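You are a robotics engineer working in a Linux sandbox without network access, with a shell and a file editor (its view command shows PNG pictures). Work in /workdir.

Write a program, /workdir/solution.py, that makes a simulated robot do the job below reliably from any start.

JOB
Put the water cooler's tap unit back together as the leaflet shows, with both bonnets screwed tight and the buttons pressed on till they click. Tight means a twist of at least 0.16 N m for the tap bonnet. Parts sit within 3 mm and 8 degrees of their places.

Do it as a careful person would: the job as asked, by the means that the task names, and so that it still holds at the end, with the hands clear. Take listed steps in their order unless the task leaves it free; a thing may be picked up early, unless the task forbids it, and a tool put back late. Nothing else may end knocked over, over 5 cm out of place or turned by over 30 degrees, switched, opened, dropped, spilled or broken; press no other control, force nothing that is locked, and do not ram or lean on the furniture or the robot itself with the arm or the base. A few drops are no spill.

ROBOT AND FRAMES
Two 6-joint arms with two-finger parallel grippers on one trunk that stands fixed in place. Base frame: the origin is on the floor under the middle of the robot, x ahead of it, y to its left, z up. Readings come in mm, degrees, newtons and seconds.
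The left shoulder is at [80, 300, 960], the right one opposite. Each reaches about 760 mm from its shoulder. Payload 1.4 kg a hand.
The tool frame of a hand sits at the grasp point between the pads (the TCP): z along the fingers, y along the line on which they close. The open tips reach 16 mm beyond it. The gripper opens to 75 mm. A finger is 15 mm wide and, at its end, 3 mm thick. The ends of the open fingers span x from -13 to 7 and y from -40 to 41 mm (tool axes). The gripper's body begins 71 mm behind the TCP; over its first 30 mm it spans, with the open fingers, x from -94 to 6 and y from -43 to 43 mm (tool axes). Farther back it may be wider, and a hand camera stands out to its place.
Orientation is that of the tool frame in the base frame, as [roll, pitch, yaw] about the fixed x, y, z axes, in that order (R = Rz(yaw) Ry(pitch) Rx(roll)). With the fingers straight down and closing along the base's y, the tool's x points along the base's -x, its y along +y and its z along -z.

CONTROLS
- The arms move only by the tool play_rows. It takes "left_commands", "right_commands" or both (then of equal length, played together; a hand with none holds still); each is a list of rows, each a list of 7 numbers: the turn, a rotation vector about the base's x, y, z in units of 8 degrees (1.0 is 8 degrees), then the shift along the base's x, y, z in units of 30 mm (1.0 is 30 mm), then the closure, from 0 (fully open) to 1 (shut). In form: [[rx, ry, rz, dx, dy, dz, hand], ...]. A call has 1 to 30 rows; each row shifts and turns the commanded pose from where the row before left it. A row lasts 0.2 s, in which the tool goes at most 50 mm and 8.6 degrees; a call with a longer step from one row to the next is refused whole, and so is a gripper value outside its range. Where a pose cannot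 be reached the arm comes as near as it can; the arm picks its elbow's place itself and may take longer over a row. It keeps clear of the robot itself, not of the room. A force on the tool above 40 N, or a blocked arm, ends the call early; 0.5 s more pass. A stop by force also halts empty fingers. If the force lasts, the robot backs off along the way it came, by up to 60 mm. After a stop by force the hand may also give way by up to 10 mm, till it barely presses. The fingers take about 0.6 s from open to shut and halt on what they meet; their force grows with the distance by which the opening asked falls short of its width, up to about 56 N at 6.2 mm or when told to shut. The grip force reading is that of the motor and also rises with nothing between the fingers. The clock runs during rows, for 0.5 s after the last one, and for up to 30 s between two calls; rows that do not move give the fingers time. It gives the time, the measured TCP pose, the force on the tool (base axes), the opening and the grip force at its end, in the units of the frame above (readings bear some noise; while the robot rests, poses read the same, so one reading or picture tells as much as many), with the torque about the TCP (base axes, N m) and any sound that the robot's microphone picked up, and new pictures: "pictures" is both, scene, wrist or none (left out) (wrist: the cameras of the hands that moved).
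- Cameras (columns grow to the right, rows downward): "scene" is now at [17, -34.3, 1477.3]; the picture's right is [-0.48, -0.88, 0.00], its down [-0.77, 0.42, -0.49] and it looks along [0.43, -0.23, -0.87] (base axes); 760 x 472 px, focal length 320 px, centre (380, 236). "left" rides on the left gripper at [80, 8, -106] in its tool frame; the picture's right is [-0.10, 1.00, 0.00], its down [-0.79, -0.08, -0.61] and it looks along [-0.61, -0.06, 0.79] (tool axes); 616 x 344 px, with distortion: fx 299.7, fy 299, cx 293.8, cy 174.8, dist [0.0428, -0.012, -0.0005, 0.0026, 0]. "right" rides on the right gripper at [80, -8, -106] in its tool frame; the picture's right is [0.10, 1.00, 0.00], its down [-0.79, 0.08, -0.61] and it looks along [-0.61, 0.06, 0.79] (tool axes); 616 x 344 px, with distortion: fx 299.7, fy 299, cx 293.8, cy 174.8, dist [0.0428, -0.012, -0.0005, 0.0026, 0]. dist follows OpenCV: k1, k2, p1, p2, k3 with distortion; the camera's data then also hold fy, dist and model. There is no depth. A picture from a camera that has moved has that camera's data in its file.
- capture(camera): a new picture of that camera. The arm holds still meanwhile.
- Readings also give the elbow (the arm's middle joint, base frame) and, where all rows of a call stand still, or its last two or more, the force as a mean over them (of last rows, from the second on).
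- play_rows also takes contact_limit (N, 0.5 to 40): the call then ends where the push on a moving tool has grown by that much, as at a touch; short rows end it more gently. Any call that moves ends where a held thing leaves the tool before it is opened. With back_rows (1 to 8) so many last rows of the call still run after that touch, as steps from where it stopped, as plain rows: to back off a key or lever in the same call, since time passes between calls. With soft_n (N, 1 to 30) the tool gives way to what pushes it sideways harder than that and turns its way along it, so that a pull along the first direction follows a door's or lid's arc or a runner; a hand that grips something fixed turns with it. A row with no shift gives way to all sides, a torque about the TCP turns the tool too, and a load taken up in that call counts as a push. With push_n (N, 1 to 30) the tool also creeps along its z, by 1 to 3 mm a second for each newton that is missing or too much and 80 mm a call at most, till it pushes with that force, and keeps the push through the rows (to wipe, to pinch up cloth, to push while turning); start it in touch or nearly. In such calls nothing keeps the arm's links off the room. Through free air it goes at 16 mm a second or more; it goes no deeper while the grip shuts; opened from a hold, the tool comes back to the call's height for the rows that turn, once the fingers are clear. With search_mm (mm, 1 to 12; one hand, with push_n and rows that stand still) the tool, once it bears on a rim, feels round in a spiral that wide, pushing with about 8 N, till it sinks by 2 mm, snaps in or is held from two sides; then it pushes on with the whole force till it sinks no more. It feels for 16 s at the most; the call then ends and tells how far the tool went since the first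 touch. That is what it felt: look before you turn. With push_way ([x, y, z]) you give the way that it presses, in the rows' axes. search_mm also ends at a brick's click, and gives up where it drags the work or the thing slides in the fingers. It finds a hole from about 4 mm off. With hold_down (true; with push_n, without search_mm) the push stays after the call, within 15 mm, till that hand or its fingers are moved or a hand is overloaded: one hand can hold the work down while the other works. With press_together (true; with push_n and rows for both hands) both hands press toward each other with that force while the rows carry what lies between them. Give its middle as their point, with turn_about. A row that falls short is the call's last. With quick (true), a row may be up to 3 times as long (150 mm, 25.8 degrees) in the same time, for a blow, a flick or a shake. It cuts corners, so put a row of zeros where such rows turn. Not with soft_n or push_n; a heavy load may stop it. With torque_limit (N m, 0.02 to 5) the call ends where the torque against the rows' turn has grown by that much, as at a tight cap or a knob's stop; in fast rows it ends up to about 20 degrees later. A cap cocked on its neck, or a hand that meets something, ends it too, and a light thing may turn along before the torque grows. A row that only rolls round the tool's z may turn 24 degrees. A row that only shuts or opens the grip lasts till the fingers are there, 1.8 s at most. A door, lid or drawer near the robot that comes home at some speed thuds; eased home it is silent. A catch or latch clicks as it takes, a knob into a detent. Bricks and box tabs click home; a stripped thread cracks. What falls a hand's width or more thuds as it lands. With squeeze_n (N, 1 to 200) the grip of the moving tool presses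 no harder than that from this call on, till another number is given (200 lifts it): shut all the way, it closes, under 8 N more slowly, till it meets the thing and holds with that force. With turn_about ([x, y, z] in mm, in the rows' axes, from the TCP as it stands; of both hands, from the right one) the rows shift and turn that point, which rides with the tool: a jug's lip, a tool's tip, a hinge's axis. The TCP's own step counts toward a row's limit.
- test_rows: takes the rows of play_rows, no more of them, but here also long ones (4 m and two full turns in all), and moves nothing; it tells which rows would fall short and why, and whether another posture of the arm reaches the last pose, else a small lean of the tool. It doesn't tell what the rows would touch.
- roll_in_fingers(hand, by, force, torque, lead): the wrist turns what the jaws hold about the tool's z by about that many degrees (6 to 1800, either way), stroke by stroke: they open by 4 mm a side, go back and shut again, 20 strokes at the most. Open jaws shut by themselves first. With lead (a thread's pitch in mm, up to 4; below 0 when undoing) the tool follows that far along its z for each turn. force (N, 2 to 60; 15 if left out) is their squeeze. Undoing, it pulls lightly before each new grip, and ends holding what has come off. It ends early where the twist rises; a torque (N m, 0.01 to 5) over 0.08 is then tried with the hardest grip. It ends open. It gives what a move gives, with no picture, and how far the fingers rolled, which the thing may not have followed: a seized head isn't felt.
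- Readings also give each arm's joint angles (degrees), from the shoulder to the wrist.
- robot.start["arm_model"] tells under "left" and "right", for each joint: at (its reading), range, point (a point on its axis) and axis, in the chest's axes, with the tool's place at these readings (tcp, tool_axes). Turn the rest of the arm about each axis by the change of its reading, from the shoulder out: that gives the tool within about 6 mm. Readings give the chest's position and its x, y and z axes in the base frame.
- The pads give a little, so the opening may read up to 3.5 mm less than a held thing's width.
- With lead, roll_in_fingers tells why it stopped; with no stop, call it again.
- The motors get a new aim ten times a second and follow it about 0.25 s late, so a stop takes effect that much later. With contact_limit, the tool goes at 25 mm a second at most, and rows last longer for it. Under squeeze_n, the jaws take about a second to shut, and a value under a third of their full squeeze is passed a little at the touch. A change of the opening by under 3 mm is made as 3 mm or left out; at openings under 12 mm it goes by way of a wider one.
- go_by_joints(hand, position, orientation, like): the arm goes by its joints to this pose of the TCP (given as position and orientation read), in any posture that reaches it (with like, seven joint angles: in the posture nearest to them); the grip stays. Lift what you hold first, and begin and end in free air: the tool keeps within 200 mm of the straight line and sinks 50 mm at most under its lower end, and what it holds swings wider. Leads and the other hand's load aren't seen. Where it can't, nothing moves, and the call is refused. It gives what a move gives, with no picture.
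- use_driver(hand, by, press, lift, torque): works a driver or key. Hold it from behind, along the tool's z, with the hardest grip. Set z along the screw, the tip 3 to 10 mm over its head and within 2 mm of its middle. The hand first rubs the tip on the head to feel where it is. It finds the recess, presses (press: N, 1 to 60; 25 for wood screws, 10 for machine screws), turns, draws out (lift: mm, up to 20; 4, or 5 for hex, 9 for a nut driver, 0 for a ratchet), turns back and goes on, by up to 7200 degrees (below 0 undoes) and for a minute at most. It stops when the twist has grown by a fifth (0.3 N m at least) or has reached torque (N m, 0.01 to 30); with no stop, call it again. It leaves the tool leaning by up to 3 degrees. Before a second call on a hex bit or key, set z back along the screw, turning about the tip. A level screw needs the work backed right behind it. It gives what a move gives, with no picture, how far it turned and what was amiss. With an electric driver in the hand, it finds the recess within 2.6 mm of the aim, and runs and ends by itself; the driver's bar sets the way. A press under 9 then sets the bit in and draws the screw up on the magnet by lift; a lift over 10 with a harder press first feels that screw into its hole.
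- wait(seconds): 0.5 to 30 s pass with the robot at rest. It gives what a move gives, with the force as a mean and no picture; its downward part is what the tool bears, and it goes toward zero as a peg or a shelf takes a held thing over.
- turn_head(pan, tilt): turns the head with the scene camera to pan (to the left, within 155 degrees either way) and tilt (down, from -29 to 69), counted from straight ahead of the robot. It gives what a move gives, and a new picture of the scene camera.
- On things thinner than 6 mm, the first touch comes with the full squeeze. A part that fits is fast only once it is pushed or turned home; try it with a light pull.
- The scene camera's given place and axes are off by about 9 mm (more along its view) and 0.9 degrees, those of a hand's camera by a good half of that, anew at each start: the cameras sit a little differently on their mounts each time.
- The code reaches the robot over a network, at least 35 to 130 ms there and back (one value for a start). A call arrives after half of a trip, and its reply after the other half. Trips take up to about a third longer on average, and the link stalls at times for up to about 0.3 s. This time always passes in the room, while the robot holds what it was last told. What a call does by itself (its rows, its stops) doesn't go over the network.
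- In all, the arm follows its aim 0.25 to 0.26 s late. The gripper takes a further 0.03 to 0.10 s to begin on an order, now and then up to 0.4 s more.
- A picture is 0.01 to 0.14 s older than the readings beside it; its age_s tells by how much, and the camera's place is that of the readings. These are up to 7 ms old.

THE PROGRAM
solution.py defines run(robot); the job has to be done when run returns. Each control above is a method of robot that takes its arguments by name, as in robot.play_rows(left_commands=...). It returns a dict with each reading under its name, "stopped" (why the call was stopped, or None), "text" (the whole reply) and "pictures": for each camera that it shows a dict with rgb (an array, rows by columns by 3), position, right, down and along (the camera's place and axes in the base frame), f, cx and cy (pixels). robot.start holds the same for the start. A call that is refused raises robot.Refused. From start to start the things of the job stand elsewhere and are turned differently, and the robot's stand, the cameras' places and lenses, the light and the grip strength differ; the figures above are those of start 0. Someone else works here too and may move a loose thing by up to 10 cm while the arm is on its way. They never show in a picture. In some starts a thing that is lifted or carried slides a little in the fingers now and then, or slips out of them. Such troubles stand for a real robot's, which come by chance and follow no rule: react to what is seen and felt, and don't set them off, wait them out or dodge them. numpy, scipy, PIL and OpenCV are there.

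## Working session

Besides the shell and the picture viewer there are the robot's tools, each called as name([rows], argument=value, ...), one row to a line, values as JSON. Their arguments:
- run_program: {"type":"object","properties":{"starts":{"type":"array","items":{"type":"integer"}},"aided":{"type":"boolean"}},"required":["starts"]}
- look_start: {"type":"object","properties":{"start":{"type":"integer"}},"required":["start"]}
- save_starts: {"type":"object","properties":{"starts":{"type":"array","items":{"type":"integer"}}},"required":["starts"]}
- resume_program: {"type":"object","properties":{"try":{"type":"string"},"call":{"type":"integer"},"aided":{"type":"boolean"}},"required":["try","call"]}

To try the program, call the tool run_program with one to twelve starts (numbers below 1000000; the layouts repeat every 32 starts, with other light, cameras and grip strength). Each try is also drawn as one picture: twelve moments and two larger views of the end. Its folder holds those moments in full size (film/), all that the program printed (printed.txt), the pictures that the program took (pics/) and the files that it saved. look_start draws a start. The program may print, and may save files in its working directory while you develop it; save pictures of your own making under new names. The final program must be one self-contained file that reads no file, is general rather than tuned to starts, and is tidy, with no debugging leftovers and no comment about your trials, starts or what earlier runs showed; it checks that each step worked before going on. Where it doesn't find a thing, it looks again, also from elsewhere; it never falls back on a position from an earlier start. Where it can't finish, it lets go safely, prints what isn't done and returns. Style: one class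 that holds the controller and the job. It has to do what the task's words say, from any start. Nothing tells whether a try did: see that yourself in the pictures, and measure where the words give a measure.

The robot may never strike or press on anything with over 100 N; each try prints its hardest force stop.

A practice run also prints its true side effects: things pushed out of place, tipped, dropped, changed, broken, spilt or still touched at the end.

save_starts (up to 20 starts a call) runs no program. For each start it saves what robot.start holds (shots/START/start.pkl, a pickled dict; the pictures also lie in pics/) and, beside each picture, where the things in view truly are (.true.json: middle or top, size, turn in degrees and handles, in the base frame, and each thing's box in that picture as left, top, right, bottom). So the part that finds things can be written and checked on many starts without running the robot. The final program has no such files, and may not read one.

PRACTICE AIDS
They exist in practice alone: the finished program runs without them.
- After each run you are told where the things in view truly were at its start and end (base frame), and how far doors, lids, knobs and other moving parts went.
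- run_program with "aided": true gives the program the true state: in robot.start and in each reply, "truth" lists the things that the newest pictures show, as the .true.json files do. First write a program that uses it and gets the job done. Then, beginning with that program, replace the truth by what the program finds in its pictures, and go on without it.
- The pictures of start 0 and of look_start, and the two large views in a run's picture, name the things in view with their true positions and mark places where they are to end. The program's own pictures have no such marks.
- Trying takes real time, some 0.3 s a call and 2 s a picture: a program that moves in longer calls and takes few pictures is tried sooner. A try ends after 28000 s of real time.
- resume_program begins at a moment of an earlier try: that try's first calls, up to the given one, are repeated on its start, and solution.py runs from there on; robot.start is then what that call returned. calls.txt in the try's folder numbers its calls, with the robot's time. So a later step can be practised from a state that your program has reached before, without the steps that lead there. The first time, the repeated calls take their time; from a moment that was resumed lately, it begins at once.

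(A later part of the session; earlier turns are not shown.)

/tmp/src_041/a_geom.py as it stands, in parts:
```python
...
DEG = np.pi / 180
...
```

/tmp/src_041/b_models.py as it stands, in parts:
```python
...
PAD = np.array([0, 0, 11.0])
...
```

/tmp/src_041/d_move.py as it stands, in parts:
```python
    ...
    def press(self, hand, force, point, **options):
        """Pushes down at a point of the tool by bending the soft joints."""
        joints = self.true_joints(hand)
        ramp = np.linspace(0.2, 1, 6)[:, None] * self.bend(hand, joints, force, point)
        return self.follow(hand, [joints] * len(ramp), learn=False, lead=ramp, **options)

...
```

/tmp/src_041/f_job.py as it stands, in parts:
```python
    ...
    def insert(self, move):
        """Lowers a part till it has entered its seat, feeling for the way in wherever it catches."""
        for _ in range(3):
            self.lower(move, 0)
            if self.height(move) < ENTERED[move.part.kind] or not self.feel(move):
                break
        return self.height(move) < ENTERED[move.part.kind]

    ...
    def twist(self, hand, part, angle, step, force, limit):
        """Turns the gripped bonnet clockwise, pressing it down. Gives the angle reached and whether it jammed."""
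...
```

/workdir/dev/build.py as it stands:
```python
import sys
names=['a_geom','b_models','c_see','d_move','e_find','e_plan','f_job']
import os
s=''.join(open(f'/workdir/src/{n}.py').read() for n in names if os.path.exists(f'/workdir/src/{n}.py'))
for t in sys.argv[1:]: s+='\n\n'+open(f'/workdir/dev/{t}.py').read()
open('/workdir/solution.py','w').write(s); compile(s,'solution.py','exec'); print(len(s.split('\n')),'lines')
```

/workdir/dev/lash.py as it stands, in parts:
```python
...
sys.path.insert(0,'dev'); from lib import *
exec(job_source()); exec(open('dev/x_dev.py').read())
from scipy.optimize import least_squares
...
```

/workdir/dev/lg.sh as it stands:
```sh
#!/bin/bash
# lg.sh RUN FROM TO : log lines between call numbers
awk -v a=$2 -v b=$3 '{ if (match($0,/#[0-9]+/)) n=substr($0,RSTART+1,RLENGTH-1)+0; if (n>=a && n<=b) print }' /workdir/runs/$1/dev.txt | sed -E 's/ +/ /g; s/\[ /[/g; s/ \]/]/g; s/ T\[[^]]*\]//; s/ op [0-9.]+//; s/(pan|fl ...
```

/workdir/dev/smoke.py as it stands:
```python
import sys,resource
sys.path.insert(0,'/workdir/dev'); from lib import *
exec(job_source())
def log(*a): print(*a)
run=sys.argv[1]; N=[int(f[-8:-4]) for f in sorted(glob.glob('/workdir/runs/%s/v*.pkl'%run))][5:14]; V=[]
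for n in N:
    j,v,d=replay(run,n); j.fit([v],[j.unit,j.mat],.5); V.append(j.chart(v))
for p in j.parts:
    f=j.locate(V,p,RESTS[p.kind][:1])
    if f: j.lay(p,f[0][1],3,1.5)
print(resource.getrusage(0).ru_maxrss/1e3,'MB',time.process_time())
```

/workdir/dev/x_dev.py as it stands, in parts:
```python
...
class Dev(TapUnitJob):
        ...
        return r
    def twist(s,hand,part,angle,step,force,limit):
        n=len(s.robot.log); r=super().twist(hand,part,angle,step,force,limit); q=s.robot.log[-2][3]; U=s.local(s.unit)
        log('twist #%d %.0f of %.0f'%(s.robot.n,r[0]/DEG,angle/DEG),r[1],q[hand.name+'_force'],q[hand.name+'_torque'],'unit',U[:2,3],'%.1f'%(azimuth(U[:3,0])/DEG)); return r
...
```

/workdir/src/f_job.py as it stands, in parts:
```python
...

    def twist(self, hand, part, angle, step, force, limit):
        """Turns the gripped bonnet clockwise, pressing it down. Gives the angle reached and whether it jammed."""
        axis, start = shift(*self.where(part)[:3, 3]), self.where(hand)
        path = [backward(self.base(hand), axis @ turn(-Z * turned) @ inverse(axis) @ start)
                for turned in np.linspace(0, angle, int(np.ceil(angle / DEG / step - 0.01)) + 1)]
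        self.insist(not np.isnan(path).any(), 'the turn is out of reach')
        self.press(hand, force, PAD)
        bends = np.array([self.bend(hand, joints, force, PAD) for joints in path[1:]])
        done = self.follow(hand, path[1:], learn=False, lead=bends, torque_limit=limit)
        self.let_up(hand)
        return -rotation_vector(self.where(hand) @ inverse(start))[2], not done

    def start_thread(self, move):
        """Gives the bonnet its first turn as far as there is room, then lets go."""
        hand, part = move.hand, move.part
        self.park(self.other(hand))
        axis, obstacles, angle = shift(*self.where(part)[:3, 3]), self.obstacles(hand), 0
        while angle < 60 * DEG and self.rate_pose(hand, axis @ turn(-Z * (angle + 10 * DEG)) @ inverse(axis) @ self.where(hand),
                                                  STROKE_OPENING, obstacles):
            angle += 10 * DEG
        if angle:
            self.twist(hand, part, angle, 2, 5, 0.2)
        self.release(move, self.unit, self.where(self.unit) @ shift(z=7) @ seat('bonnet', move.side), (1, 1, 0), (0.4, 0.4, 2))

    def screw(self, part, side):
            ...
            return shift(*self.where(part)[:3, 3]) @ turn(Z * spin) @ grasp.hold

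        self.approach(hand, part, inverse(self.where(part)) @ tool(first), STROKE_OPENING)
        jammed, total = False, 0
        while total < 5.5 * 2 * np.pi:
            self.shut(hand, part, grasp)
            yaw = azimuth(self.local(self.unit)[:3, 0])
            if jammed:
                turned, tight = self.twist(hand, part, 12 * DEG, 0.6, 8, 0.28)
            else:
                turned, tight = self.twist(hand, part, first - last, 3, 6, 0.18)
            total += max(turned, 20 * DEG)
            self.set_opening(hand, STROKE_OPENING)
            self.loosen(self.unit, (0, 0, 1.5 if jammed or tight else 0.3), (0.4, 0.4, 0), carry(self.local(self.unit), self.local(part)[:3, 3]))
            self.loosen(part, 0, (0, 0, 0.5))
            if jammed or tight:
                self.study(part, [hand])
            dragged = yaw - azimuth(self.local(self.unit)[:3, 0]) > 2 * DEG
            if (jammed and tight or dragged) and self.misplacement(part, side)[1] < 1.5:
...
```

```bash
cd /workdir && dev/lg.sh 042_start50 345 520 135 | grep -v "^ settle" | head -120
```

```text
 nudge #353 [3.1 -6.4 -3.9 -1.9 -0.8 -3.3] h 14.6 F[-0.4 0.6 1.9]
 nudge #354 [3.1 -6.5 -3.9 -1.8 -1. -4.3] h 14.4 F[-0.5 0.6 1.9]
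 nudge #355 [3.1 -6.2 -4.2 -2. -0.7 -4.1] h 14.0 F[1.2 0.6 2.7]
 > feel #355
 nudge #356 [3.2 -6.1 -4.1 -1.3 -0.1 0.5] h 13.5 F[1. 0.6 2.1]
 nudge #357 [3.1 -6. -4.1 -1. -0.3 0.8] h 12.7 F[-0.8 1.9 2.8]
 nudge #358 [4.1 -5.3 -6.1 -0.6 1.3 0.2] h 12.5 F[0.8 -0.6 2.1]
 nudge #359 [3.9 -5.4 -5.7 1.1 1. -0.1] h 12.7 F[-1.9 -0.4 1.8]
 nudge #360 [4.2 -5.2 -6.3 0.7 -0.8 0.1] h 12.5 F[-0.9 -0.1 2.9]
 nudge #361 [4.6 -6.1 -6.3 2.1 0.6 3.4] h 9.1 F[1.9 1.1 0.4]
 nudge #362 [4.3 -5.6 -6. 0.7 0.8 -3.5] h 8.1 F[-0.1 -0.8 3.3]
 nudge #363 [3.8 -5.2 -5.8 0.9 0.4 -4.1] h 7.6 F[-0.6 -1.4 2.4]
 nudge #364 [3.7 -4.9 -5.8 0.9 0.7 -4.3] h 7.5 F[-1.4 -1.9 2.1]
 press 6 h 4.6 F[1.1 1.3 2.7] 
 press 10 h 1.9 F[1.2 0.6 7.6] 
 #369 L un86 se60 se31 R un81 se77 se55 @right [-2.3 50.1 171.1] ax[4.8 4.2] y35.8 d[0.2 -1.1 2.9] t18
 NOTHOME seal behind [-2. -2.] above [4.2 4.5] 
 #372 L un73 un83 se31 se34 R un76 se73 se77 @right [-1.5 50.4 181.1] ax[4.8 4.1] y35.8 d[-1. -1.1 2.9] t18
 #382 L un73 un81 se21 se43 R un79 se63 se72 UNSEEN @right [1.2 52.7 181.3] ax[4.2 2.9] y35.1 d[-0.5 -1. 3.1] t20
 #392 L un74 un81 se24 se43 R un79 se70 se72 @right [1.4 52.9 180.9] ax[3.6 3.2] y35.8 d[-0.4 -0.8 2.8] t20
 #402 L un76 se34 se53 R un80 se72 se69 @right [1.6 53. 180.9] ax[3.6 3.2] y35.7 d[-0.2 -0.7 2.7] t20
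 #412 L un80 se14 se38 R un81 se72 se73 @right [1.5 52. 181.6] ax[3.6 3.1] y35.7 d[-0.3 -0.7 2.5] t20
 nudge #421 [3.3 -3. -7.5 -0.2 -0.2 -3.7] h 13.4 F[0.3 -0.8 1.6]
 nudge #422 [3.2 -2.9 -7.5 -0.3 -0.4 -3.8] h 12.7 F[-1.4 -1.7 3.8]
 nudge #423 [3.2 -2.9 -7.5 -0.3 -0.4 -4.5] h 12.7 F[-1.5 -1.2 3.5]
 nudge #424 [3.2 -2.9 -7.5 -0.4 -0.4 -4.7] h 12.8 F[-1.3 -0.2 3.3]
 > feel #424
 nudge #425 [2.2 -3.9 -5.4 0.3 0.2 0.3] h 12.6 F[0.2 0.3 2.6]
 nudge #426 [2.2 -4. -5.5 -0.5 -0.7 0.2] h 12.4 F[0.5 -0.2 2.2]
 nudge #427 [3.1 -3.4 -7.4 0.1 1. -0.1] h 12.5 F[-0.6 -0.3 2.1]
 nudge #428 [3.1 -3.3 -7.3 1.8 1.1 0.2] h 12.2 F[-0.2 0. 3.5]
 nudge #429 [2.4 -4. -5.5 1.2 -0.2 -0.1] h 12.4 F[-2.1 -1. 2.4]
 nudge #430 [2.7 -4.8 -5.6 3. 1.1 3.8] h 8.6 F[2.4 1.5 0.]
 nudge #431 [2. -3.7 -5.4 0.2 0.3 -3.3] h 7.3 F[-1.6 -0.2 3.9]
 nudge #432 [1.7 -3.5 -5.3 1.2 0.7 -4.3] h 7.2 F[-0.9 -0.7 3.8]
 nudge #433 [1.1 -2.8 -5.1 1. 0.6 -3.5] h 6.2 F[-0.9 -0.7 3.4]
 nudge #434 [1.1 -2.8 -5.1 0.9 0.8 -4.] h 5.7 F[-3.2 -1.8 1.9]
 nudge #435 [1. -3. -4.8 0.9 0.9 -4.3] h 5.5 F[-2.6 -0.8 1.2]
 press 6 h 4.1 F[0.2 1.1 3.8] 
 press 10 h 2.0 F[1.2 1.2 6.7] 
 #440 L un84 se47 se64 R un83 se83 se89 @right [-2.5 50.3 172.1] ax[2.9 1.] y35.0 d[0.3 -0.8 3.] t22
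 NOTHOME seal behind [-2.3 -2.4] above [5.7 5.7] 
 TROUBLE #441 the seal did not go home
 > lay_down #443
 #446 R un89 se49 se63 UNSEEN @right [-87.9 -313.3 37.7] ax[0.2 -0.6] y-20.3 d[-1.1 -2. 1.6] t25
 #448 R un94 se56 se60 @right [-85.6 -314.7 9.1] ax[0.2 -0.1] y-20.6 d[-0.7 -2.3 2.] t25
 nudge #450 [0.2 0.7 0.3 -3. 0.8 -4.2] h -162.4 F[-0.3 0.3 2.5]
 nudge #451 [0.3 1. 0.1 -4.1 0.6 -4.5] h -162.3 F[0. -0.2 2.5]
 #454 R un89 se91 @mat [-78.2 -317.3 -0.1] ax[0. 0.] y-20.3 d[-2.3 -1. -0.2] t0
 PLAN seal 1 right grasp 5 lean 42 rating 22.4 to [0. 52.1 166.] [0. 0. 1.] 1s
 > take #455
 #458 R un87 se92 @mat [-83.1 21. 0.] ax[0. 0.] y-0.3 d[1.3 -0.6 -0.1] t0
 #461 R un82 se88 @mat [-84.3 21.1 -0.2] ax[0. 0.] y-0.3 d[0.1 -0.6 -0.3] t0
 #463 R un93 se91 @mat [-84.4 20.9 -0.3] ax[0. 0.] y-0.3 d[0.1 -0.7 -0.4] t0
 #470 R un69 un74 se67 se76 @right [-91. 16.4 51.5] ax[0. 0.3] y29.8 d[0.6 -1.2 -0.6] t1
 > mate #470
 #473 R un77 se75 @right [-0.1 51.1 198.9] ax[0. 0.5] y10.4 d[0.2 -0.1 0.8] t1
 #478 L un80 se94 R un83 se67 @right [1.1 52.8 180.7] ax[-0.1 0.1] y9.8 d[0.3 -0.5 0.6] t1
 nudge #483 [-1. -0.5 2.1 -0.4 -0.1 -4.] h 14.7 F[1.5 -0.2 0.2]
 nudge #484 [-0.9 -0.9 2. 0.1 0.3 -1.2] h 11.4 F[-0.3 -0.1 -0.7]
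 nudge #485 [-1.2 -0.9 2.5 -0.4 0. -3.8] h 10.7 F[0.4 1.1 0.8]
 nudge #486 [-1. -1.1 2.4 0.1 0.4 -2.8] h 9.0 F[-0.1 0.9 -0.4]
 nudge #487 [-1.4 -1.1 2.5 0.1 -0.5 -4.1] h 8.6 F[0.6 1. -0.3]
 nudge #488 [-1.1 -1.2 2. 0.3 -0.5 -4.3] h 8.4 F[-0.4 -0.1 0.2]
 press 6 h 0.1 F[3.3 1. 2.8] 
 press 10 h -2.5 F[1.3 1.1 7.7] 
 #493 L un82 se83 se77 R un86 se71 se85 @right [-1.1 51.6 166.6] ax[1.2 -1.] y7.9 d[0.3 0.1 0.5] t1
 HOME seal behind [-1. -1.] above [0.5 0.4] 
 > leave_seated #493
 #497 L un82 se93 R un80 se81 @unit [-0.3 51.8 166.2] ax[-0.2 -0.6] y-0.0 d[0.8 0.4 0.1] t0
 INSTALLED seal 1
 CHECKPOINT seal-1 call 497 t 714.9 cpu 68
 PLAN seal -1 right grasp 5 lean 42 rating 22.5 to [0. -52.1 166.] [0. 0. 1.] 1s
 > take #500
 #503 R un96 se93 @mat [-76. -316.9 -0.2] ax[0. 0.] y-20.4 d[0.5 -0.8 -0.3] t0
 #505 R un90 se94 @mat [-77.1 -317.3 -0.3] ax[0. 0.] y-20.4 d[-0.6 -1.1 -0.4] t0
 #507 R un86 se98 @mat [-77.1 -317.2 -0.3] ax[0. 0.] y-20.4 d[-0.7 -1.2 -0.4] t0
 #514 R un91 se77 @right [-88.3 -316.5 47.4] ax[-0. 0.6] y-11.2 d[-0.8 -1.4 -0.7] t1
 > mate #514
 #517 R un84 se68 se73 @right [0. -50.3 201.3] ax[0.2 0.4] y10.2 d[-0.1 0.5 0.2] t0
```

```bash
cd /workdir && python3 - <<'E'
import sys; sys.path.insert(0,'dev'); from ed import *
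f='f_job'
sub(f,'''    def twist(self, hand, part, angle, step, force, limit):''','''    def twist(self, hand, part, angle, step, limit):''')
sub(f,'''        self.press(hand, force, PAD)
        bends =''','''        force = next((force for force in (6, 3) if self.press(hand, force, PAD)), 0)
        bends =''')
sub(f,"self.twist(hand, part, angle, 2, 5, 0.2)","self.twist(hand, part, angle, 2, 0.2)")
sub(f,"12 * DEG, 0.6, 8, 0.28)","12 * DEG, 0.6, 0.28)")
sub(f,"first - last, 3, 6, 0.18)","first - last, 3, 0.18)")
sub('dev/x_dev',"def twist(s,hand,part,angle,step,force,limit):","def twist(s,hand,part,angle,step,limit):")
sub('dev/x_dev',"super().twist(hand,part,angle,step,force,limit)","super().twist(hand,part,angle,step,limit)")
E
grep -h -B1 -A1 "of 12" runs/04[02]*/dev.txt runs/03[3-9]*/dev.txt | grep "of 12" | sed -E 's/ +/ /g' | cut -c1-100 | tail -32
```

```text
 twist #882 1 of 12 True [0.9, -0.1, 0.0] [0.09, 0.19, 0.11] unit [-1.1 0.3] 0.7
 twist #1184 1 of 12 True [-0.7, -1.3, 1.1] [-0.17, 0.12, -0.06] unit [-3.2 -1.3] -0.1
 twist #859 5 of 12 True [0.3, -0.4, 0.3] [0.05, 0.16, 0.02] unit [ 0.8 -0. ] 0.3
 twist #1073 11 of 12 False [2.9, 0.0, 10.0] [-0.13, 0.37, 0.35] unit [-2.6 -1.6] -0.9
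 twist #1094 1 of 12 True [0.8, 0.8, 1.3] [-0.24, 0.37, 0.16] unit [-3. -1.7] -1.8
 twist #945 1 of 12 True [0.0, 0.2, -0.2] [-0.22, 0.1, 0.07] unit [-1.3 -0.1] -0.5
 twist #1187 8 of 12 True [-0.2, -0.1, 0.6] [0.16, 0.19, 0.09] unit [-2.8 -0. ] 0.1
 twist #1199 1 of 12 True [1.3, -0.2, -0.3] [0.16, 0.12, 0.06] unit [-1.1 0.4] -0.1
 twist #1459 6 of 12 True [0.4, 1.0, 0.7] [-0.05, 0.04, 0.0] unit [-1. -0.1] 0.0
 twist #1312 4 of 12 True [-0.2, -0.6, -0.2] [-0.22, 0.1, 0.16] unit [-2.6 -2.2] 2.1
 twist #1713 1 of 12 True [1.7, 0.3, 0.0] [0.19, 0.2, -0.08] unit [-6.1 -0.8] 3.6
 twist #813 7 of 12 True [0.4, 0.1, 0.7] [-0.22, 0.13, -0.02] unit [-2.4 -0.9] 1.0
 twist #1089 4 of 12 True [0.9, -0.5, -1.4] [0.08, 0.22, -0.08] unit [-4. -0.2] 1.3
 twist #1390 1 of 12 True [0.0, -0.3, 1.1] [-0.12, 0.03, 0.05] unit [ 0.3 -2.8] 0.3
 twist #1681 5 of 12 True [-0.3, 0.5, 0.4] [-0.15, 0.08, 0.04] unit [-1.8 -0.1] 0.7
 twist #1022 1 of 12 True [0.1, 0.8, 0.4] [-0.15, 0.17, -0.03] unit [-0.3 -0.4] 0.9
 twist #1309 11 of 12 False [1.5, -2.8, 8.3] [0.29, 0.12, 0.24] unit [-2.9 -0.6] 1.7
 twist #1330 1 of 12 True [1.6, -1.7, 0.4] [0.12, 0.07, 0.08] unit [-3.2 -0.6] 2.1
 twist #1021 1 of 12 True [-0.2, -0.9, 0.2] [0.01, 0.02, 0.01] unit [-1.5 0.7] -0.1
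 twist #1278 1 of 12 True [0.7, 0.9, -0.6] [-0.18, 0.39, 0.12] unit [-2.1 0.8] -0.5
 twist #2705 0 of 12 True [0.5, 1.8, -0.4] [0.01, -0.01, -0.09] unit [-0.5 0.1] -1.1
 twist #3060 1 of 12 True [0.0, -0.8, 1.5] [-0.2, 0.11, 0.1] unit [-2.1 -0.5] -0.7
 twist #955 1 of 12 True [1.2, 0.6, -0.9] [0.03, 0.16, -0.07] unit [-1.1 0.2] 0.4
 twist #1234 1 of 12 True [0.7, 0.7, -0.1] [0.15, 0.32, 0.13] unit [-2.2 0.8] 0.9
 twist #908 1 of 12 True [1.9, 0.2, 0.4] [0.09, 0.1, -0.06] unit [-1.6 0.5] 0.4
 twist #1186 1 of 12 True [1.7, 0.5, 0.0] [0.12, 0.19, -0.17] unit [-2.7 -0.9] 1.3
 twist #810 1 of 12 True [-0.7, 0.1, 0.6] [0.04, 0.07, -0.09] unit [-0.5 0.3] -0.2
 twist #1186 0 of 12 True [1.2, -0.4, 0.1] [0.1, 0.21, 0.19] unit [-3.1 -1. ] 1.1
 twist #859 2 of 12 True [0.7, 0.0, -0.1] [0.02, 0.04, -0.03] unit [-0.5 0.7] 0.2
 twist #1084 1 of 12 True [2.8, -0.6, 1.1] [0.19, 0.28, 0.06] unit [-1.6 -0.2] 0.7
 twist #1106 6 of 12 True [0.9, 0.3, 2.3] [0.22, 0.45, 0.25] unit [-0.3 -0.1] 0.3
 twist #1373 5 of 12 True [0.6, -0.4, -0.3] [0.12, 0.01, -0.05] unit [-2. -1.3] 1.1
```

```bash
cd /workdir && export OMP_NUM_THREADS=1 OPENBLAS_NUM_THREADS=1 && python3 dev/build.py x_dev x_e4 && python3 dev/smoke.py 031_start71 2>&1 | tail -3; rm -f runs/0[23]*/v*.pkl.bak; du -sh runs
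```

```text
2370 lines
locate 9 spring [(2.8, [381.0, -350.0, 749.0]), (2.0, [308.0, 2.0, 749.0])]
locate 9 spring [(2.0, [308.0, 2.0, 749.0]), (0.5, [162.0, 369.0, 749.0])]
344.652 MB 10.949242507
23G	runs
```

run_program(starts=[27,61,30,51,54], aided=true)

```text
start 27: the program ran to its end; ended at 5236 s after 4201 calls; force stops 1, the hardest at 40 N; side effects: ct bonnet0 is still touched; picture: runs/044_start27/film.png
truly, at the start (base frame, mm): tap seal middle [284.0, 366.0, 751.0], turned -84.0 degrees; tap plunger middle [448.0, 206.0, 766.0], turned 45.0 degrees; tap spring middle [387.0, 214.0, 748.0], turned -153.0 degrees; tap seal middle [513.0, 213.0, 751.0], turned -15.0 degrees; tap plunger middle [538.0, -204.0, 766.0], turned -129.0 degrees; tap spring middle [443.0, -229.0, 748.0], turned -57.0 degrees; drip pan middle [288.0, 186.0, 752.0], turned -102.0 degrees; drip float middle [489.0, -254.0, 752.0], turned 43.0 degrees; drip grille middle [283.0, -75.0, 755.0], turned -93.0 degrees; tap bonnet middle [629.0, 364.0, 757.0], turned 122.0 degrees; blue tap button middle [247.0, 55.0, 748.0], turned 176.0 degrees; tap bonnet middle [468.0, -118.0, 757.0], turned -145.0 degrees; grey tap button middle [609.0, -311.0, 748.0], turned 38.0 degrees; cup tube middle [452.0, -465.0, 805.0], turned -90.0 degrees; cup tube middle [308.0, -465.0, 805.0], turned -90.0 degrees; cooler tap unit middle [460.0, 30.0, 829.0], turned -90.0 degrees
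truly, at the end (base frame, mm): tap seal middle [442.0, -24.0, 917.0], turned 174.0 degrees; tap plunger middle [425.0, -5.0, 787.0], turned 74.0 degrees; tap spring middle [353.0, 92.0, 746.0], turned 110.0 degrees; tap plunger middle [356.0, 93.0, 747.0], turned -42.0 degrees; tap spring middle [429.0, -10.0, 786.0], turned 43.0 degrees; drip pan middle [440.0, 29.0, 764.0], turned -89.0 degrees; drip grille middle [440.0, 29.0, 775.0], turned -89.0 degrees; tap bonnet middle [448.0, -26.0, 1015.0], turned -23.0 degrees; blue tap button middle [247.0, 55.0, 748.0], turned 176.0 degrees; tap bonnet middle [440.0, 81.0, 932.0], turned -153.0 degrees; grey tap button middle [609.0, -311.0, 748.0], turned 38.0 degrees; cooler tap unit middle [458.0, 29.0, 829.0], turned -89.0 degrees; tap unit leaflet middle [644.0, 30.0, 973.0], turned -90.0 degrees; yellow plug middle [289.0, 527.0, 745.0], turned -90.0 degrees; yellow plug middle [289.0, 623.0, 745.0], turned -90.0 degrees; yellow lead middle [168.0, 575.0, 743.0]
checkpoint('%s%d'%(name.split()[0],side)); r=super().install(name,side); log('INSTALLED' if r else 'FAILED',name,side); return r
                                                                ~~~~~~~~~~~~~~~^^^^^^^^^^^
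  File "solution.py", line 2183, in install
    return any(self.attempt(self.advance, name, side) for _ in range(14))
  File "solution.py", line 2183, in <genexpr>
    return any(self.attempt(self.advance, name, side) for _ in range(14))
               ~~~~~~~~~~~~^^^^^^^^^^^^^^^^^^^^^^^^^^
  File "solution.py", line 2176, in attempt
    return action(*arguments)
  File "solution.py", line 2166, in advance
    self.mate(move)
    ~~~~~~~~~^^^^^^
  File "solution.py", line 2318, in f
    try: return base(s,*a,**k)
                ~~~~^^^^^^^^^^
  File "solution.py", line 1975, in mate
    self.carry_on(move, any(self.travel(hand, self.goal(move, depth + rise)) for rise in (22, 14, 7)))
                        ~~~^^^^^^^^^^^^^^^^^^^^^^^^^^^^^^^^^^^^^^^^^^^^^^^^^^^^^^^^^^^^^^^^^^^^^^^^^^
  File "solution.py", line 1975, in <genexpr>
    self.carry_on(move, any(self.travel(hand, self.goal(move, depth + rise)) for rise in (22, 14, 7)))
                            ~~~~~~~~~~~^^^^^^^^^^^^^^^^^^^^^^^^^^^^^^^^^^^^^
  File "solution.py", line 1051, in travel
    return goal is not None and self.go(hand, goal, rooms)
                                ~~~~~~~^^^^^^^^^^^^^^^^^^^
  File "solution.py", line 2357, in go
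    return super().go(hand,joints,rooms)
           ~~~~~~~~~~^^^^^^^^^^^^^^^^^^^
  File "solution.py", line 1067, in go
    return self.follow(hand, path)
           ~~~~~~~~~~~^^^^^^^^^^^^
  File "solution.py", line 2359, in follow
    if not s.armed: return super().follow(hand,path,learn,lead,**o)
                           ~~~~~~~~~~~~~~^^^^^^^^^^^^^^^^^^^^^^^^^^
  File "solution.py", line 2282, in follow
    r=super().follow(hand,path,learn,lead,**o)
  File "solution.py", line 1037, in follow
    done, last = self.play(hand, aims, **options), steps[-3:].sum(0)
                 ~~~~~~~~~^^^^^^^^^^^^^^^^^^^^^^^
  File "solution.py", line 1014, in play
    reply = self.take_reply(self.robot.play_rows(**{hand.name + '_commands': rows[:30]}, **options))
                            ~~~~~~~~~~~~~~~~~~~~^^^^^^^^^^^^^^^^^^^^^^^^^^^^^^^^^^^^^^^^^^^^^^^^^^^
  File "solution.py", line 2222, in g
    if s.n>4200: raise TimeoutError('too many calls')
                 ^^^^^^^^^^^^^^^^^^^^^^^^^^^^^^^^^^^^
TimeoutError: too many calls
calls 4201 cpu 539

start 61: the program ran to its end; ended at 2976 s after 2196 calls; force stops 0; side effects: none; picture: runs/044_start61/film.png
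truly, at the start (base frame, mm): tap seal middle [548.0, 243.0, 751.0], turned 8.0 degrees; tap plunger middle [416.0, 423.0, 766.0], turned -51.0 degrees; tap seal middle [370.0, -162.0, 751.0], turned 160.0 degrees; tap plunger middle [629.0, -212.0, 766.0], turned 163.0 degrees; tap spring middle [410.0, -37.0, 748.0], turned 130.0 degrees; drip pan middle [307.0, 189.0, 752.0], turned -83.0 degrees; drip float middle [549.0, -309.0, 752.0], turned 20.0 degrees; drip grille middle [339.0, -24.0, 755.0], turned -88.0 degrees; blue tap button middle [395.0, 160.0, 748.0], turned 116.0 degrees; tap bonnet middle [437.0, -213.0, 757.0], turned 59.0 degrees; grey tap button middle [308.0, -288.0, 748.0], turned 151.0 degrees; cup tube middle [358.0, -415.0, 805.0], turned -90.0 degrees; cup tube middle [502.0, -415.0, 805.0], turned -90.0 degrees; cooler tap unit middle [510.0, 80.0, 829.0], turned -90.0 degrees; top plate middle [345.0, -700.0, 761.0], turned -90.0 degrees; tap unit leaflet middle [694.0, 80.0, 973.0], turned -90.0 degrees
truly, at the end (base frame, mm): drip pan middle [491.0, 81.0, 764.0], turned -91.0 degrees; drip grille middle [490.0, 81.0, 775.0], turned -91.0 degrees; tap bonnet middle [492.0, 133.0, 932.0], turned 157.0 degrees; blue tap button middle [492.0, 133.0, 970.0], turned -66.0 degrees; tap bonnet middle [491.0, 29.0, 932.0], turned -141.0 degrees; grey tap button middle [491.0, 29.0, 970.0], turned 172.0 degrees; cup tube middle [358.0, -415.0, 805.0], turned -90.0 degrees; yellow plug middle [339.0, 577.0, 745.0], turned -90.0 degrees; cup tube middle [502.0, -415.0, 805.0], turned -90.0 degrees; yellow lead middle [218.0, 625.0, 743.0]; yellow plug middle [339.0, 673.0, 745.0], turned -90.0 degrees; top plate middle [345.0, -700.0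, 761.0], turned -90.0 degrees; green plug middle [337.0, 737.0, 745.0], turned -90.0 degrees; cup collector base middle [510.0, -700.0, 824.0], turned -90.0 degrees
Trouble: the float slipped out
Trouble: the bonnet slipped out
Trouble: the blue button slipped out
Trouble: the blue button did not go home
Trouble: the blue button did not go home
Trouble: the blue button did not go home
Trouble: the blue button has moved
Trouble: the grey button slipped out
Trouble: the hand did not reach the grey button
The tap unit is assembled.
calls 2196 cpu 250

start 30: the program ran to its end; ended at 2570 s after 1491 calls; force stops 0; side effects: none; picture: runs/044_start30/film.png
truly, at the start (base frame, mm): tap seal middle [460.0, 366.0, 751.0], turned -133.0 degrees; tap plunger middle [447.0, 8.0, 766.0], turned -128.0 degrees; tap spring middle [612.0, 233.0, 748.0], turned 34.0 degrees; tap seal middle [559.0, 171.0, 751.0], turned -54.0 degrees; tap plunger middle [431.0, -247.0, 766.0], turned -140.0 degrees; tap spring middle [415.0, 73.0, 748.0], turned 167.0 degrees; drip pan middle [386.0, 204.0, 752.0], turned -89.0 degrees; drip float middle [476.0, -214.0, 752.0], turned -91.0 degrees; drip grille middle [385.0, -75.0, 755.0], turned -90.0 degrees; tap bonnet middle [510.0, 286.0, 757.0], turned 101.0 degrees; blue tap button middle [592.0, 337.0, 748.0], turned 107.0 degrees; tap bonnet middle [520.0, -285.0, 757.0], turned 129.0 degrees; grey tap button middle [523.0, -364.0, 748.0], turned 6.0 degrees; yellow plug middle [389.0, 527.0, 745.0], turned -90.0 degrees; cooler tap unit middle [560.0, 30.0, 829.0], turned -90.0 degrees; yellow lead middle [268.0, 575.0, 743.0]
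truly, at the end (base frame, mm): tap plunger middle [542.0, 82.0, 943.0], turned -107.0 degrees; tap plunger middle [541.0, -22.0, 943.0], turned -124.0 degrees; tap spring middle [458.0, 56.0, 748.0], turned 113.0 degrees; drip pan middle [541.0, 31.0, 764.0], turned -90.0 degrees; drip grille middle [540.0, 31.0, 775.0], turned -90.0 degrees; tap bonnet middle [541.0, 82.0, 932.0], turned 175.0 degrees; blue tap button middle [542.0, 82.0, 970.0], turned 87.0 degrees; tap bonnet middle [541.0, -22.0, 932.0], turned -152.0 degrees; grey tap button middle [541.0, -22.0, 970.0], turned 86.0 degrees; cup tube middle [408.0, -465.0, 805.0], turned -90.0 degrees; yellow lead middle [268.0, 575.0, 743.0]; yellow plug middle [389.0, 527.0, 745.0], turned -90.0 degrees; yellow plug middle [389.0, 623.0, 745.0], turned -90.0 degrees; green plug middle [387.0, 687.0, 745.0], turned -90.0 degrees; cup tube middle [552.0, -465.0, 805.0], turned -90.0 degrees; top plate middle [395.0, -750.0, 761.0], turned -90.0 degrees
Trouble: the float slipped out
Trouble: the seal slipped out
Trouble: the plunger slipped out
Trouble: the spring slipped out
Trouble: the spring has moved
Trouble: the spring has moved
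Trouble: the spring has moved
Trouble: the spring has moved
Trouble: the spring has moved
Trouble: the spring has moved
Trouble: the blue button slipped out
The tap unit is assembled.
calls 1491 cpu 215

start 51: the program ran to its end; ended at 11484 s after 4201 calls; force stops 0; side effects: none; picture: runs/044_start51/film.png
truly, at the start (base frame, mm): tap seal middle [281.0, 261.0, 751.0], turned 62.0 degrees; tap plunger middle [396.0, 195.0, 766.0], turned -128.0 degrees; tap spring middle [427.0, -149.0, 748.0], turned 22.0 degrees; tap seal middle [415.0, -362.0, 751.0], turned -81.0 degrees; tap plunger middle [410.0, -201.0, 747.0], turned -165.0 degrees; tap spring middle [327.0, -178.0, 748.0], turned -71.0 degrees; drip pan middle [242.0, 136.0, 752.0], turned -20.0 degrees; drip float middle [240.0, 3.0, 752.0], turned -60.0 degrees; drip grille middle [235.0, -125.0, 755.0], turned -90.0 degrees; tap bonnet middle [386.0, 316.0, 757.0], turned 65.0 degrees; blue tap button middle [411.0, 141.0, 748.0], turned -1.0 degrees; tap bonnet middle [323.0, -388.0, 757.0], turned -108.0 degrees; grey tap button middle [466.0, -241.0, 748.0], turned 126.0 degrees; cooler tap unit middle [410.0, -20.0, 829.0], turned -90.0 degrees; tap unit leaflet middle [594.0, -20.0, 973.0], turned -90.0 degrees; yellow plug middle [239.0, 477.0, 745.0], turned -90.0 degrees
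truly, at the end (base frame, mm): tap plunger middle [391.0, 32.0, 943.0], turned -143.0 degrees; tap plunger middle [582.0, -262.0, 747.0], turned 145.0 degrees; drip pan middle [391.0, -20.0, 764.0], turned 90.0 degrees; drip grille middle [391.0, -21.0, 775.0], turned 90.0 degrees; tap bonnet middle [391.0, -72.0, 934.0], turned -170.0 degrees; blue tap button middle [411.0, 141.0, 748.0], turned -1.0 degrees; tap bonnet middle [391.0, 32.0, 932.0], turned -137.0 degrees; grey tap button middle [466.0, -241.0, 748.0], turned 126.0 degrees; cooler tap unit middle [408.0, -20.0, 829.0], turned -90.0 degrees; tap unit leaflet middle [594.0, -20.0, 973.0], turned -90.0 degrees; cup tube middle [258.0, -515.0, 805.0], turned -90.0 degrees; cup tube middle [402.0, -515.0, 805.0], turned -90.0 degrees; top plate middle [245.0, -800.0, 761.0], turned -90.0 degrees; cup collector base middle [410.0, -800.0, 824.0], turned -90.0 degrees; cup collector leaflet middle [594.0, -800.0, 973.0], turned -90.0 degrees
 the spring
Trouble: the spring has moved
Trouble: the spring fell off its seat
Trouble: the fingers missed the spring
Trouble: the bonnet slipped out
Traceback (most recent call last):
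  File "solution.py", line 2345, in guarded
    try: f()
         ~^^
  File "solution.py", line 2367, in go
    for st in STEPS: j.install(*st)
                     ~~~~~~~~~^^^^^
  File "solution.py", line 2354, in install
    s.step=(name,side); return super().install(name,side)
                               ~~~~~~~~~~~~~~~^^^^^^^^^^^
  File "solution.py", line 2313, in install
    s.note=name; s.checkpoint('%s%d'%(name.split()[0],side)); r=super().install(name,side); log('INSTALLED' if r else 'FAILED',name,side); return r
                                                                ~~~~~~~~~~~~~~~^^^^^^^^^^^
  File "solution.py", line 2183, in install
    return any(self.attempt(self.advance, name, side) for _ in range(14))
  File "solution.py", line 2183, in <genexpr>
    return any(self.attempt(self.advance, name, side) for _ in range(14))
               ~~~~~~~~~~~~^^^^^^^^^^^^^^^^^^^^^^^^^^
  File "solution.py", line 2176, in attempt
    return action(*arguments)
  File "solution.py", line 2170, in advance
    self.screw(self.placed[name, side], side)
    ~~~~~~~~~~^^^^^^^^^^^^^^^^^^^^^^^^^^^^^^^
  File "solution.py", line 2318, in f
    try: return base(s,*a,**k)
                ~~~~^^^^^^^^^^
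  File "solution.py", line 2090, in screw
    self.insist(not np.isnan(back).any() and self.follow(hand, back), 'the way round the bonnet is blocked')
                                             ~~~~~~~~~~~^^^^^^^^^^^^
  File "solution.py", line 2359, in follow
    if not s.armed: return super().follow(hand,path,learn,lead,**o)
                           ~~~~~~~~~~~~~~^^^^^^^^^^^^^^^^^^^^^^^^^^
  File "solution.py", line 2282, in follow
    r=super().follow(hand,path,learn,lead,**o)
  File "solution.py", line 1037, in follow
    done, last = self.play(hand, aims, **options), steps[-3:].sum(0)
                 ~~~~~~~~~^^^^^^^^^^^^^^^^^^^^^^^
  File "solution.py", line 1014, in play
    reply = self.take_reply(self.robot.play_rows(**{hand.name + '_commands': rows[:30]}, **options))
                            ~~~~~~~~~~~~~~~~~~~~^^^^^^^^^^^^^^^^^^^^^^^^^^^^^^^^^^^^^^^^^^^^^^^^^^^
  File "solution.py", line 2222, in g
    if s.n>4200: raise TimeoutError('too many calls')
                 ^^^^^^^^^^^^^^^^^^^^^^^^^^^^^^^^^^^^
TimeoutError: too many calls
calls 4201 cpu 1574

start 54: the program ran to its end; ended at 2605 s after 1425 calls; force stops 0; side effects: none; picture: runs/044_start54/film.png
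truly, at the start (base frame, mm): tap seal middle [263.0, 0.0, 751.0], turned -98.0 degrees; tap plunger middle [405.0, 268.0, 766.0], turned 24.0 degrees; tap spring middle [428.0, 199.0, 748.0], turned -72.0 degrees; tap seal middle [321.0, -326.0, 751.0], turned -157.0 degrees; tap plunger middle [487.0, -292.0, 766.0], turned 92.0 degrees; drip pan middle [273.0, 116.0, 752.0], turned -107.0 degrees; drip grille middle [235.0, -125.0, 755.0], turned -90.0 degrees; blue tap button middle [418.0, -172.0, 748.0], turned 106.0 degrees; tap bonnet middle [407.0, -314.0, 757.0], turned 173.0 degrees; grey tap button middle [466.0, -157.0, 748.0], turned -8.0 degrees; cup tube middle [258.0, -515.0, 805.0], turned -90.0 degrees; cup tube middle [402.0, -515.0, 805.0], turned -90.0 degrees; cooler tap unit middle [410.0, -20.0, 829.0], turned -90.0 degrees; tap unit leaflet middle [594.0, -20.0, 973.0], turned -90.0 degrees; top plate middle [245.0, -800.0, 761.0], turned -90.0 degrees; cup collector base middle [410.0, -800.0, 824.0], turned -90.0 degrees
truly, at the end (base frame, mm): tap plunger middle [391.0, 32.0, 943.0], turned 12.0 degrees; tap plunger middle [391.0, -71.0, 943.0], turned 64.0 degrees; drip pan middle [392.0, -19.0, 764.0], turned -90.0 degrees; drip grille middle [392.0, -20.0, 775.0], turned 90.0 degrees; tap bonnet middle [391.0, -72.0, 932.0], turned 157.0 degrees; blue tap button middle [391.0, 32.0, 970.0], turned 136.0 degrees; tap bonnet middle [391.0, 32.0, 932.0], turned -137.0 degrees; grey tap button middle [391.0, -71.0, 970.0], turned -1.0 degrees; cup tube middle [258.0, -515.0, 805.0], turned -90.0 degrees; cup tube middle [402.0, -515.0, 805.0], turned -90.0 degrees; yellow plug middle [239.0, 477.0, 745.0], turned -90.0 degrees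; yellow plug middle [239.0, 573.0, 745.0], turned -90.0 degrees; green plug middle [236.0, 637.0, 745.0], turned -90.0 degrees; yellow lead middle [118.0, 525.0, 743.0]; top plate middle [245.0, -800.0, 761.0], turned -90.0 degrees; cup collector base middle [410.0, -800.0, 824.0], turned -90.0 degrees
Trouble: the pan slipped out
Trouble: the right hand did not get out of the way
Trouble: the seal slipped out
Trouble: the seal has moved
Trouble: the seal has moved
Trouble: the seal slipped out
Trouble: the plunger slipped out
Trouble: the blue button slipped out
Trouble: the grey button slipped out
The tap unit is assembled.
calls 1425 cpu 216
```

```bash
cd /workdir; for s in 30 27 51; do echo == $s; grep -E "DROP|TROUB|INSTALLED|FAILED|> (hunt|search|drag|lay)|PLAN|stopped in.*force" runs/044_start$s/dev.txt | sed -E 's/ +/ /g; s/rating //; s/ to \[.*//' | cut -c1-90 | awk '/spring|plunger|FAILED|DROP|hunt|search/' | head -64; done
```

```text
== 30
 DROP ('float', 0) 12 of 50 [-138.1 -218.2 129. ]
 > hunt #139
 DROP ('seal', -1) 13 of 53 [ 13.2 153.3 135.2]
 > hunt #386
 PLAN plunger 1 left grasp 5 lean 42 24.3
 DROP ('plunger', 1) 3 of 27 [-97.7 -16.9 68.6]
 TROUBLE #571 the plunger slipped out
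 > hunt #571
 PLAN plunger 1 left grasp 5 lean 42 24.3
 INSTALLED plunger 1
 PLAN plunger -1 right grasp 5 lean 42 24.3
 INSTALLED plunger -1
 PLAN spring 1 left grasp 5 lean 42 20.6
 TROUBLE #708 the spring slipped out
 > search_seat #708
 > search_tray #714
 PLAN spring 1 left grasp 5 lean 42 20.6
 INSTALLED spring 1
 PLAN spring -1 left grasp 5 lean 42 15.8
 TROUBLE #786 the spring has moved
 PLAN spring -1 left grasp 7 lean 53 16.8
 TROUBLE #791 the spring has moved
 PLAN spring -1 left grasp 11 lean 90 16.8
 TROUBLE #796 the spring has moved
 > search_seat #796
 > search_tray #802
 PLAN spring -1 left grasp 5 lean 42 12.0
 TROUBLE #817 the spring has moved
 PLAN drag spring left [ 0. 75.4 0. ] 12.2 [ 0.4 -0.8 -0.5] [ 6.3 22.3 15.9] 22s
 TROUBLE #822 the spring has moved
 > search_seat #822
 > search_tray #828
 PLAN drag spring left [-20.1 34.8 0. ] 15.9 [ 0.5 -0.7 -0.5] [ 6.3 -22.3 15.9] 5s
 TROUBLE #840 the spring has moved
 PLAN drag spring left [ 0. 40.2 0. ] 10.2 [ 0.5 -0.7 -0.5] [ 6.3 22.3 15.9] 4s
 > search_seat #857
 INSTALLED spring -1
 DROP ('blue button', 1) 15 of 39 [ 32. 167. 166.5]
 > hunt #1361
== 27
 DROP ('pan', 0) 4 of 36 [-156. 126.8 34.1]
 > hunt #59
 DROP ('float', 0) 2 of 56 [ 36.6 -281.6 50.9]
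 > hunt #141
 > search_seat #603
 > search_tray #607
 PLAN plunger 1 left grasp 5 lean 42 24.3
 TROUBLE #775 the plunger has moved
 > hunt #775
 PLAN plunger 1 right grasp 5 lean 42 20.9
 INSTALLED plunger 1
 PLAN plunger -1 left grasp 12 lean 90 15.2
 INSTALLED plunger -1
 PLAN spring 1 right grasp 5 lean 42 20.5
 INSTALLED spring 1
 PLAN spring -1 right grasp 5 lean 42 20.6
 INSTALLED spring -1
== 51
 > hunt #43
 > hunt #77
 DROP ('seal', 1) 11 of 30 [ -6.9 227.2 222. ]
 > hunt #491
 > search_seat #583
 > search_tray #587
 > search_seat #664
 > search_tray #669
 > hunt #680
 > hunt #772
 > search_seat #827
 > search_tray #832
 > search_seat #843
 > search_tray #847
 > hunt #859
 > hunt #949
 > search_seat #1008
 > search_tray #1013
 > search_seat #1025
 > search_tray #1030
 > hunt #1042
 > hunt #1053
 > search_seat #1121
 > search_tray #1126
 > search_seat #1137
 > search_tray #1141
 > hunt #1153
 > hunt #1218
 > search_seat #1301
 > search_tray #1306
 > search_seat #1318
 > search_tray #1323
 > hunt #1335
 > hunt #1402
 > search_seat #1468
 > search_tray #1474
 > search_seat #1486
 > search_tray #1491
 > hunt #1502
 > hunt #1593
 > search_seat #1650
 > search_tray #1655
 > search_seat #1667
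 > search_tray #1672
 > hunt #1684
 > hunt #1747
 > search_seat #1831
 > search_tray #1836
 FAILED seal -1
 PLAN plunger 1 right grasp 5 lean 42 24.3
 INSTALLED plunger 1
 PLAN plunger None right grasp 18 lean -105 16.8
 TROUBLE #1931 the plunger slipped out
 > hunt #1931
 > search_seat #2033
 > search_tray #2038
 TROUBLE #2050 the plunger is not to be seen
 > search_seat #2050
 > search_tray #2054
 > hunt #2066
 TROUBLE #2173 the plunger is not to be seen
 > hunt #2173
 PLAN drag plunger right [-34.8 -20.1 0. ] 9.9 [ 0.4 0.6 -0.7] [ 6.3 -22.3 15.9] 12s
 TROUBLE #2222 the plunger has moved
```

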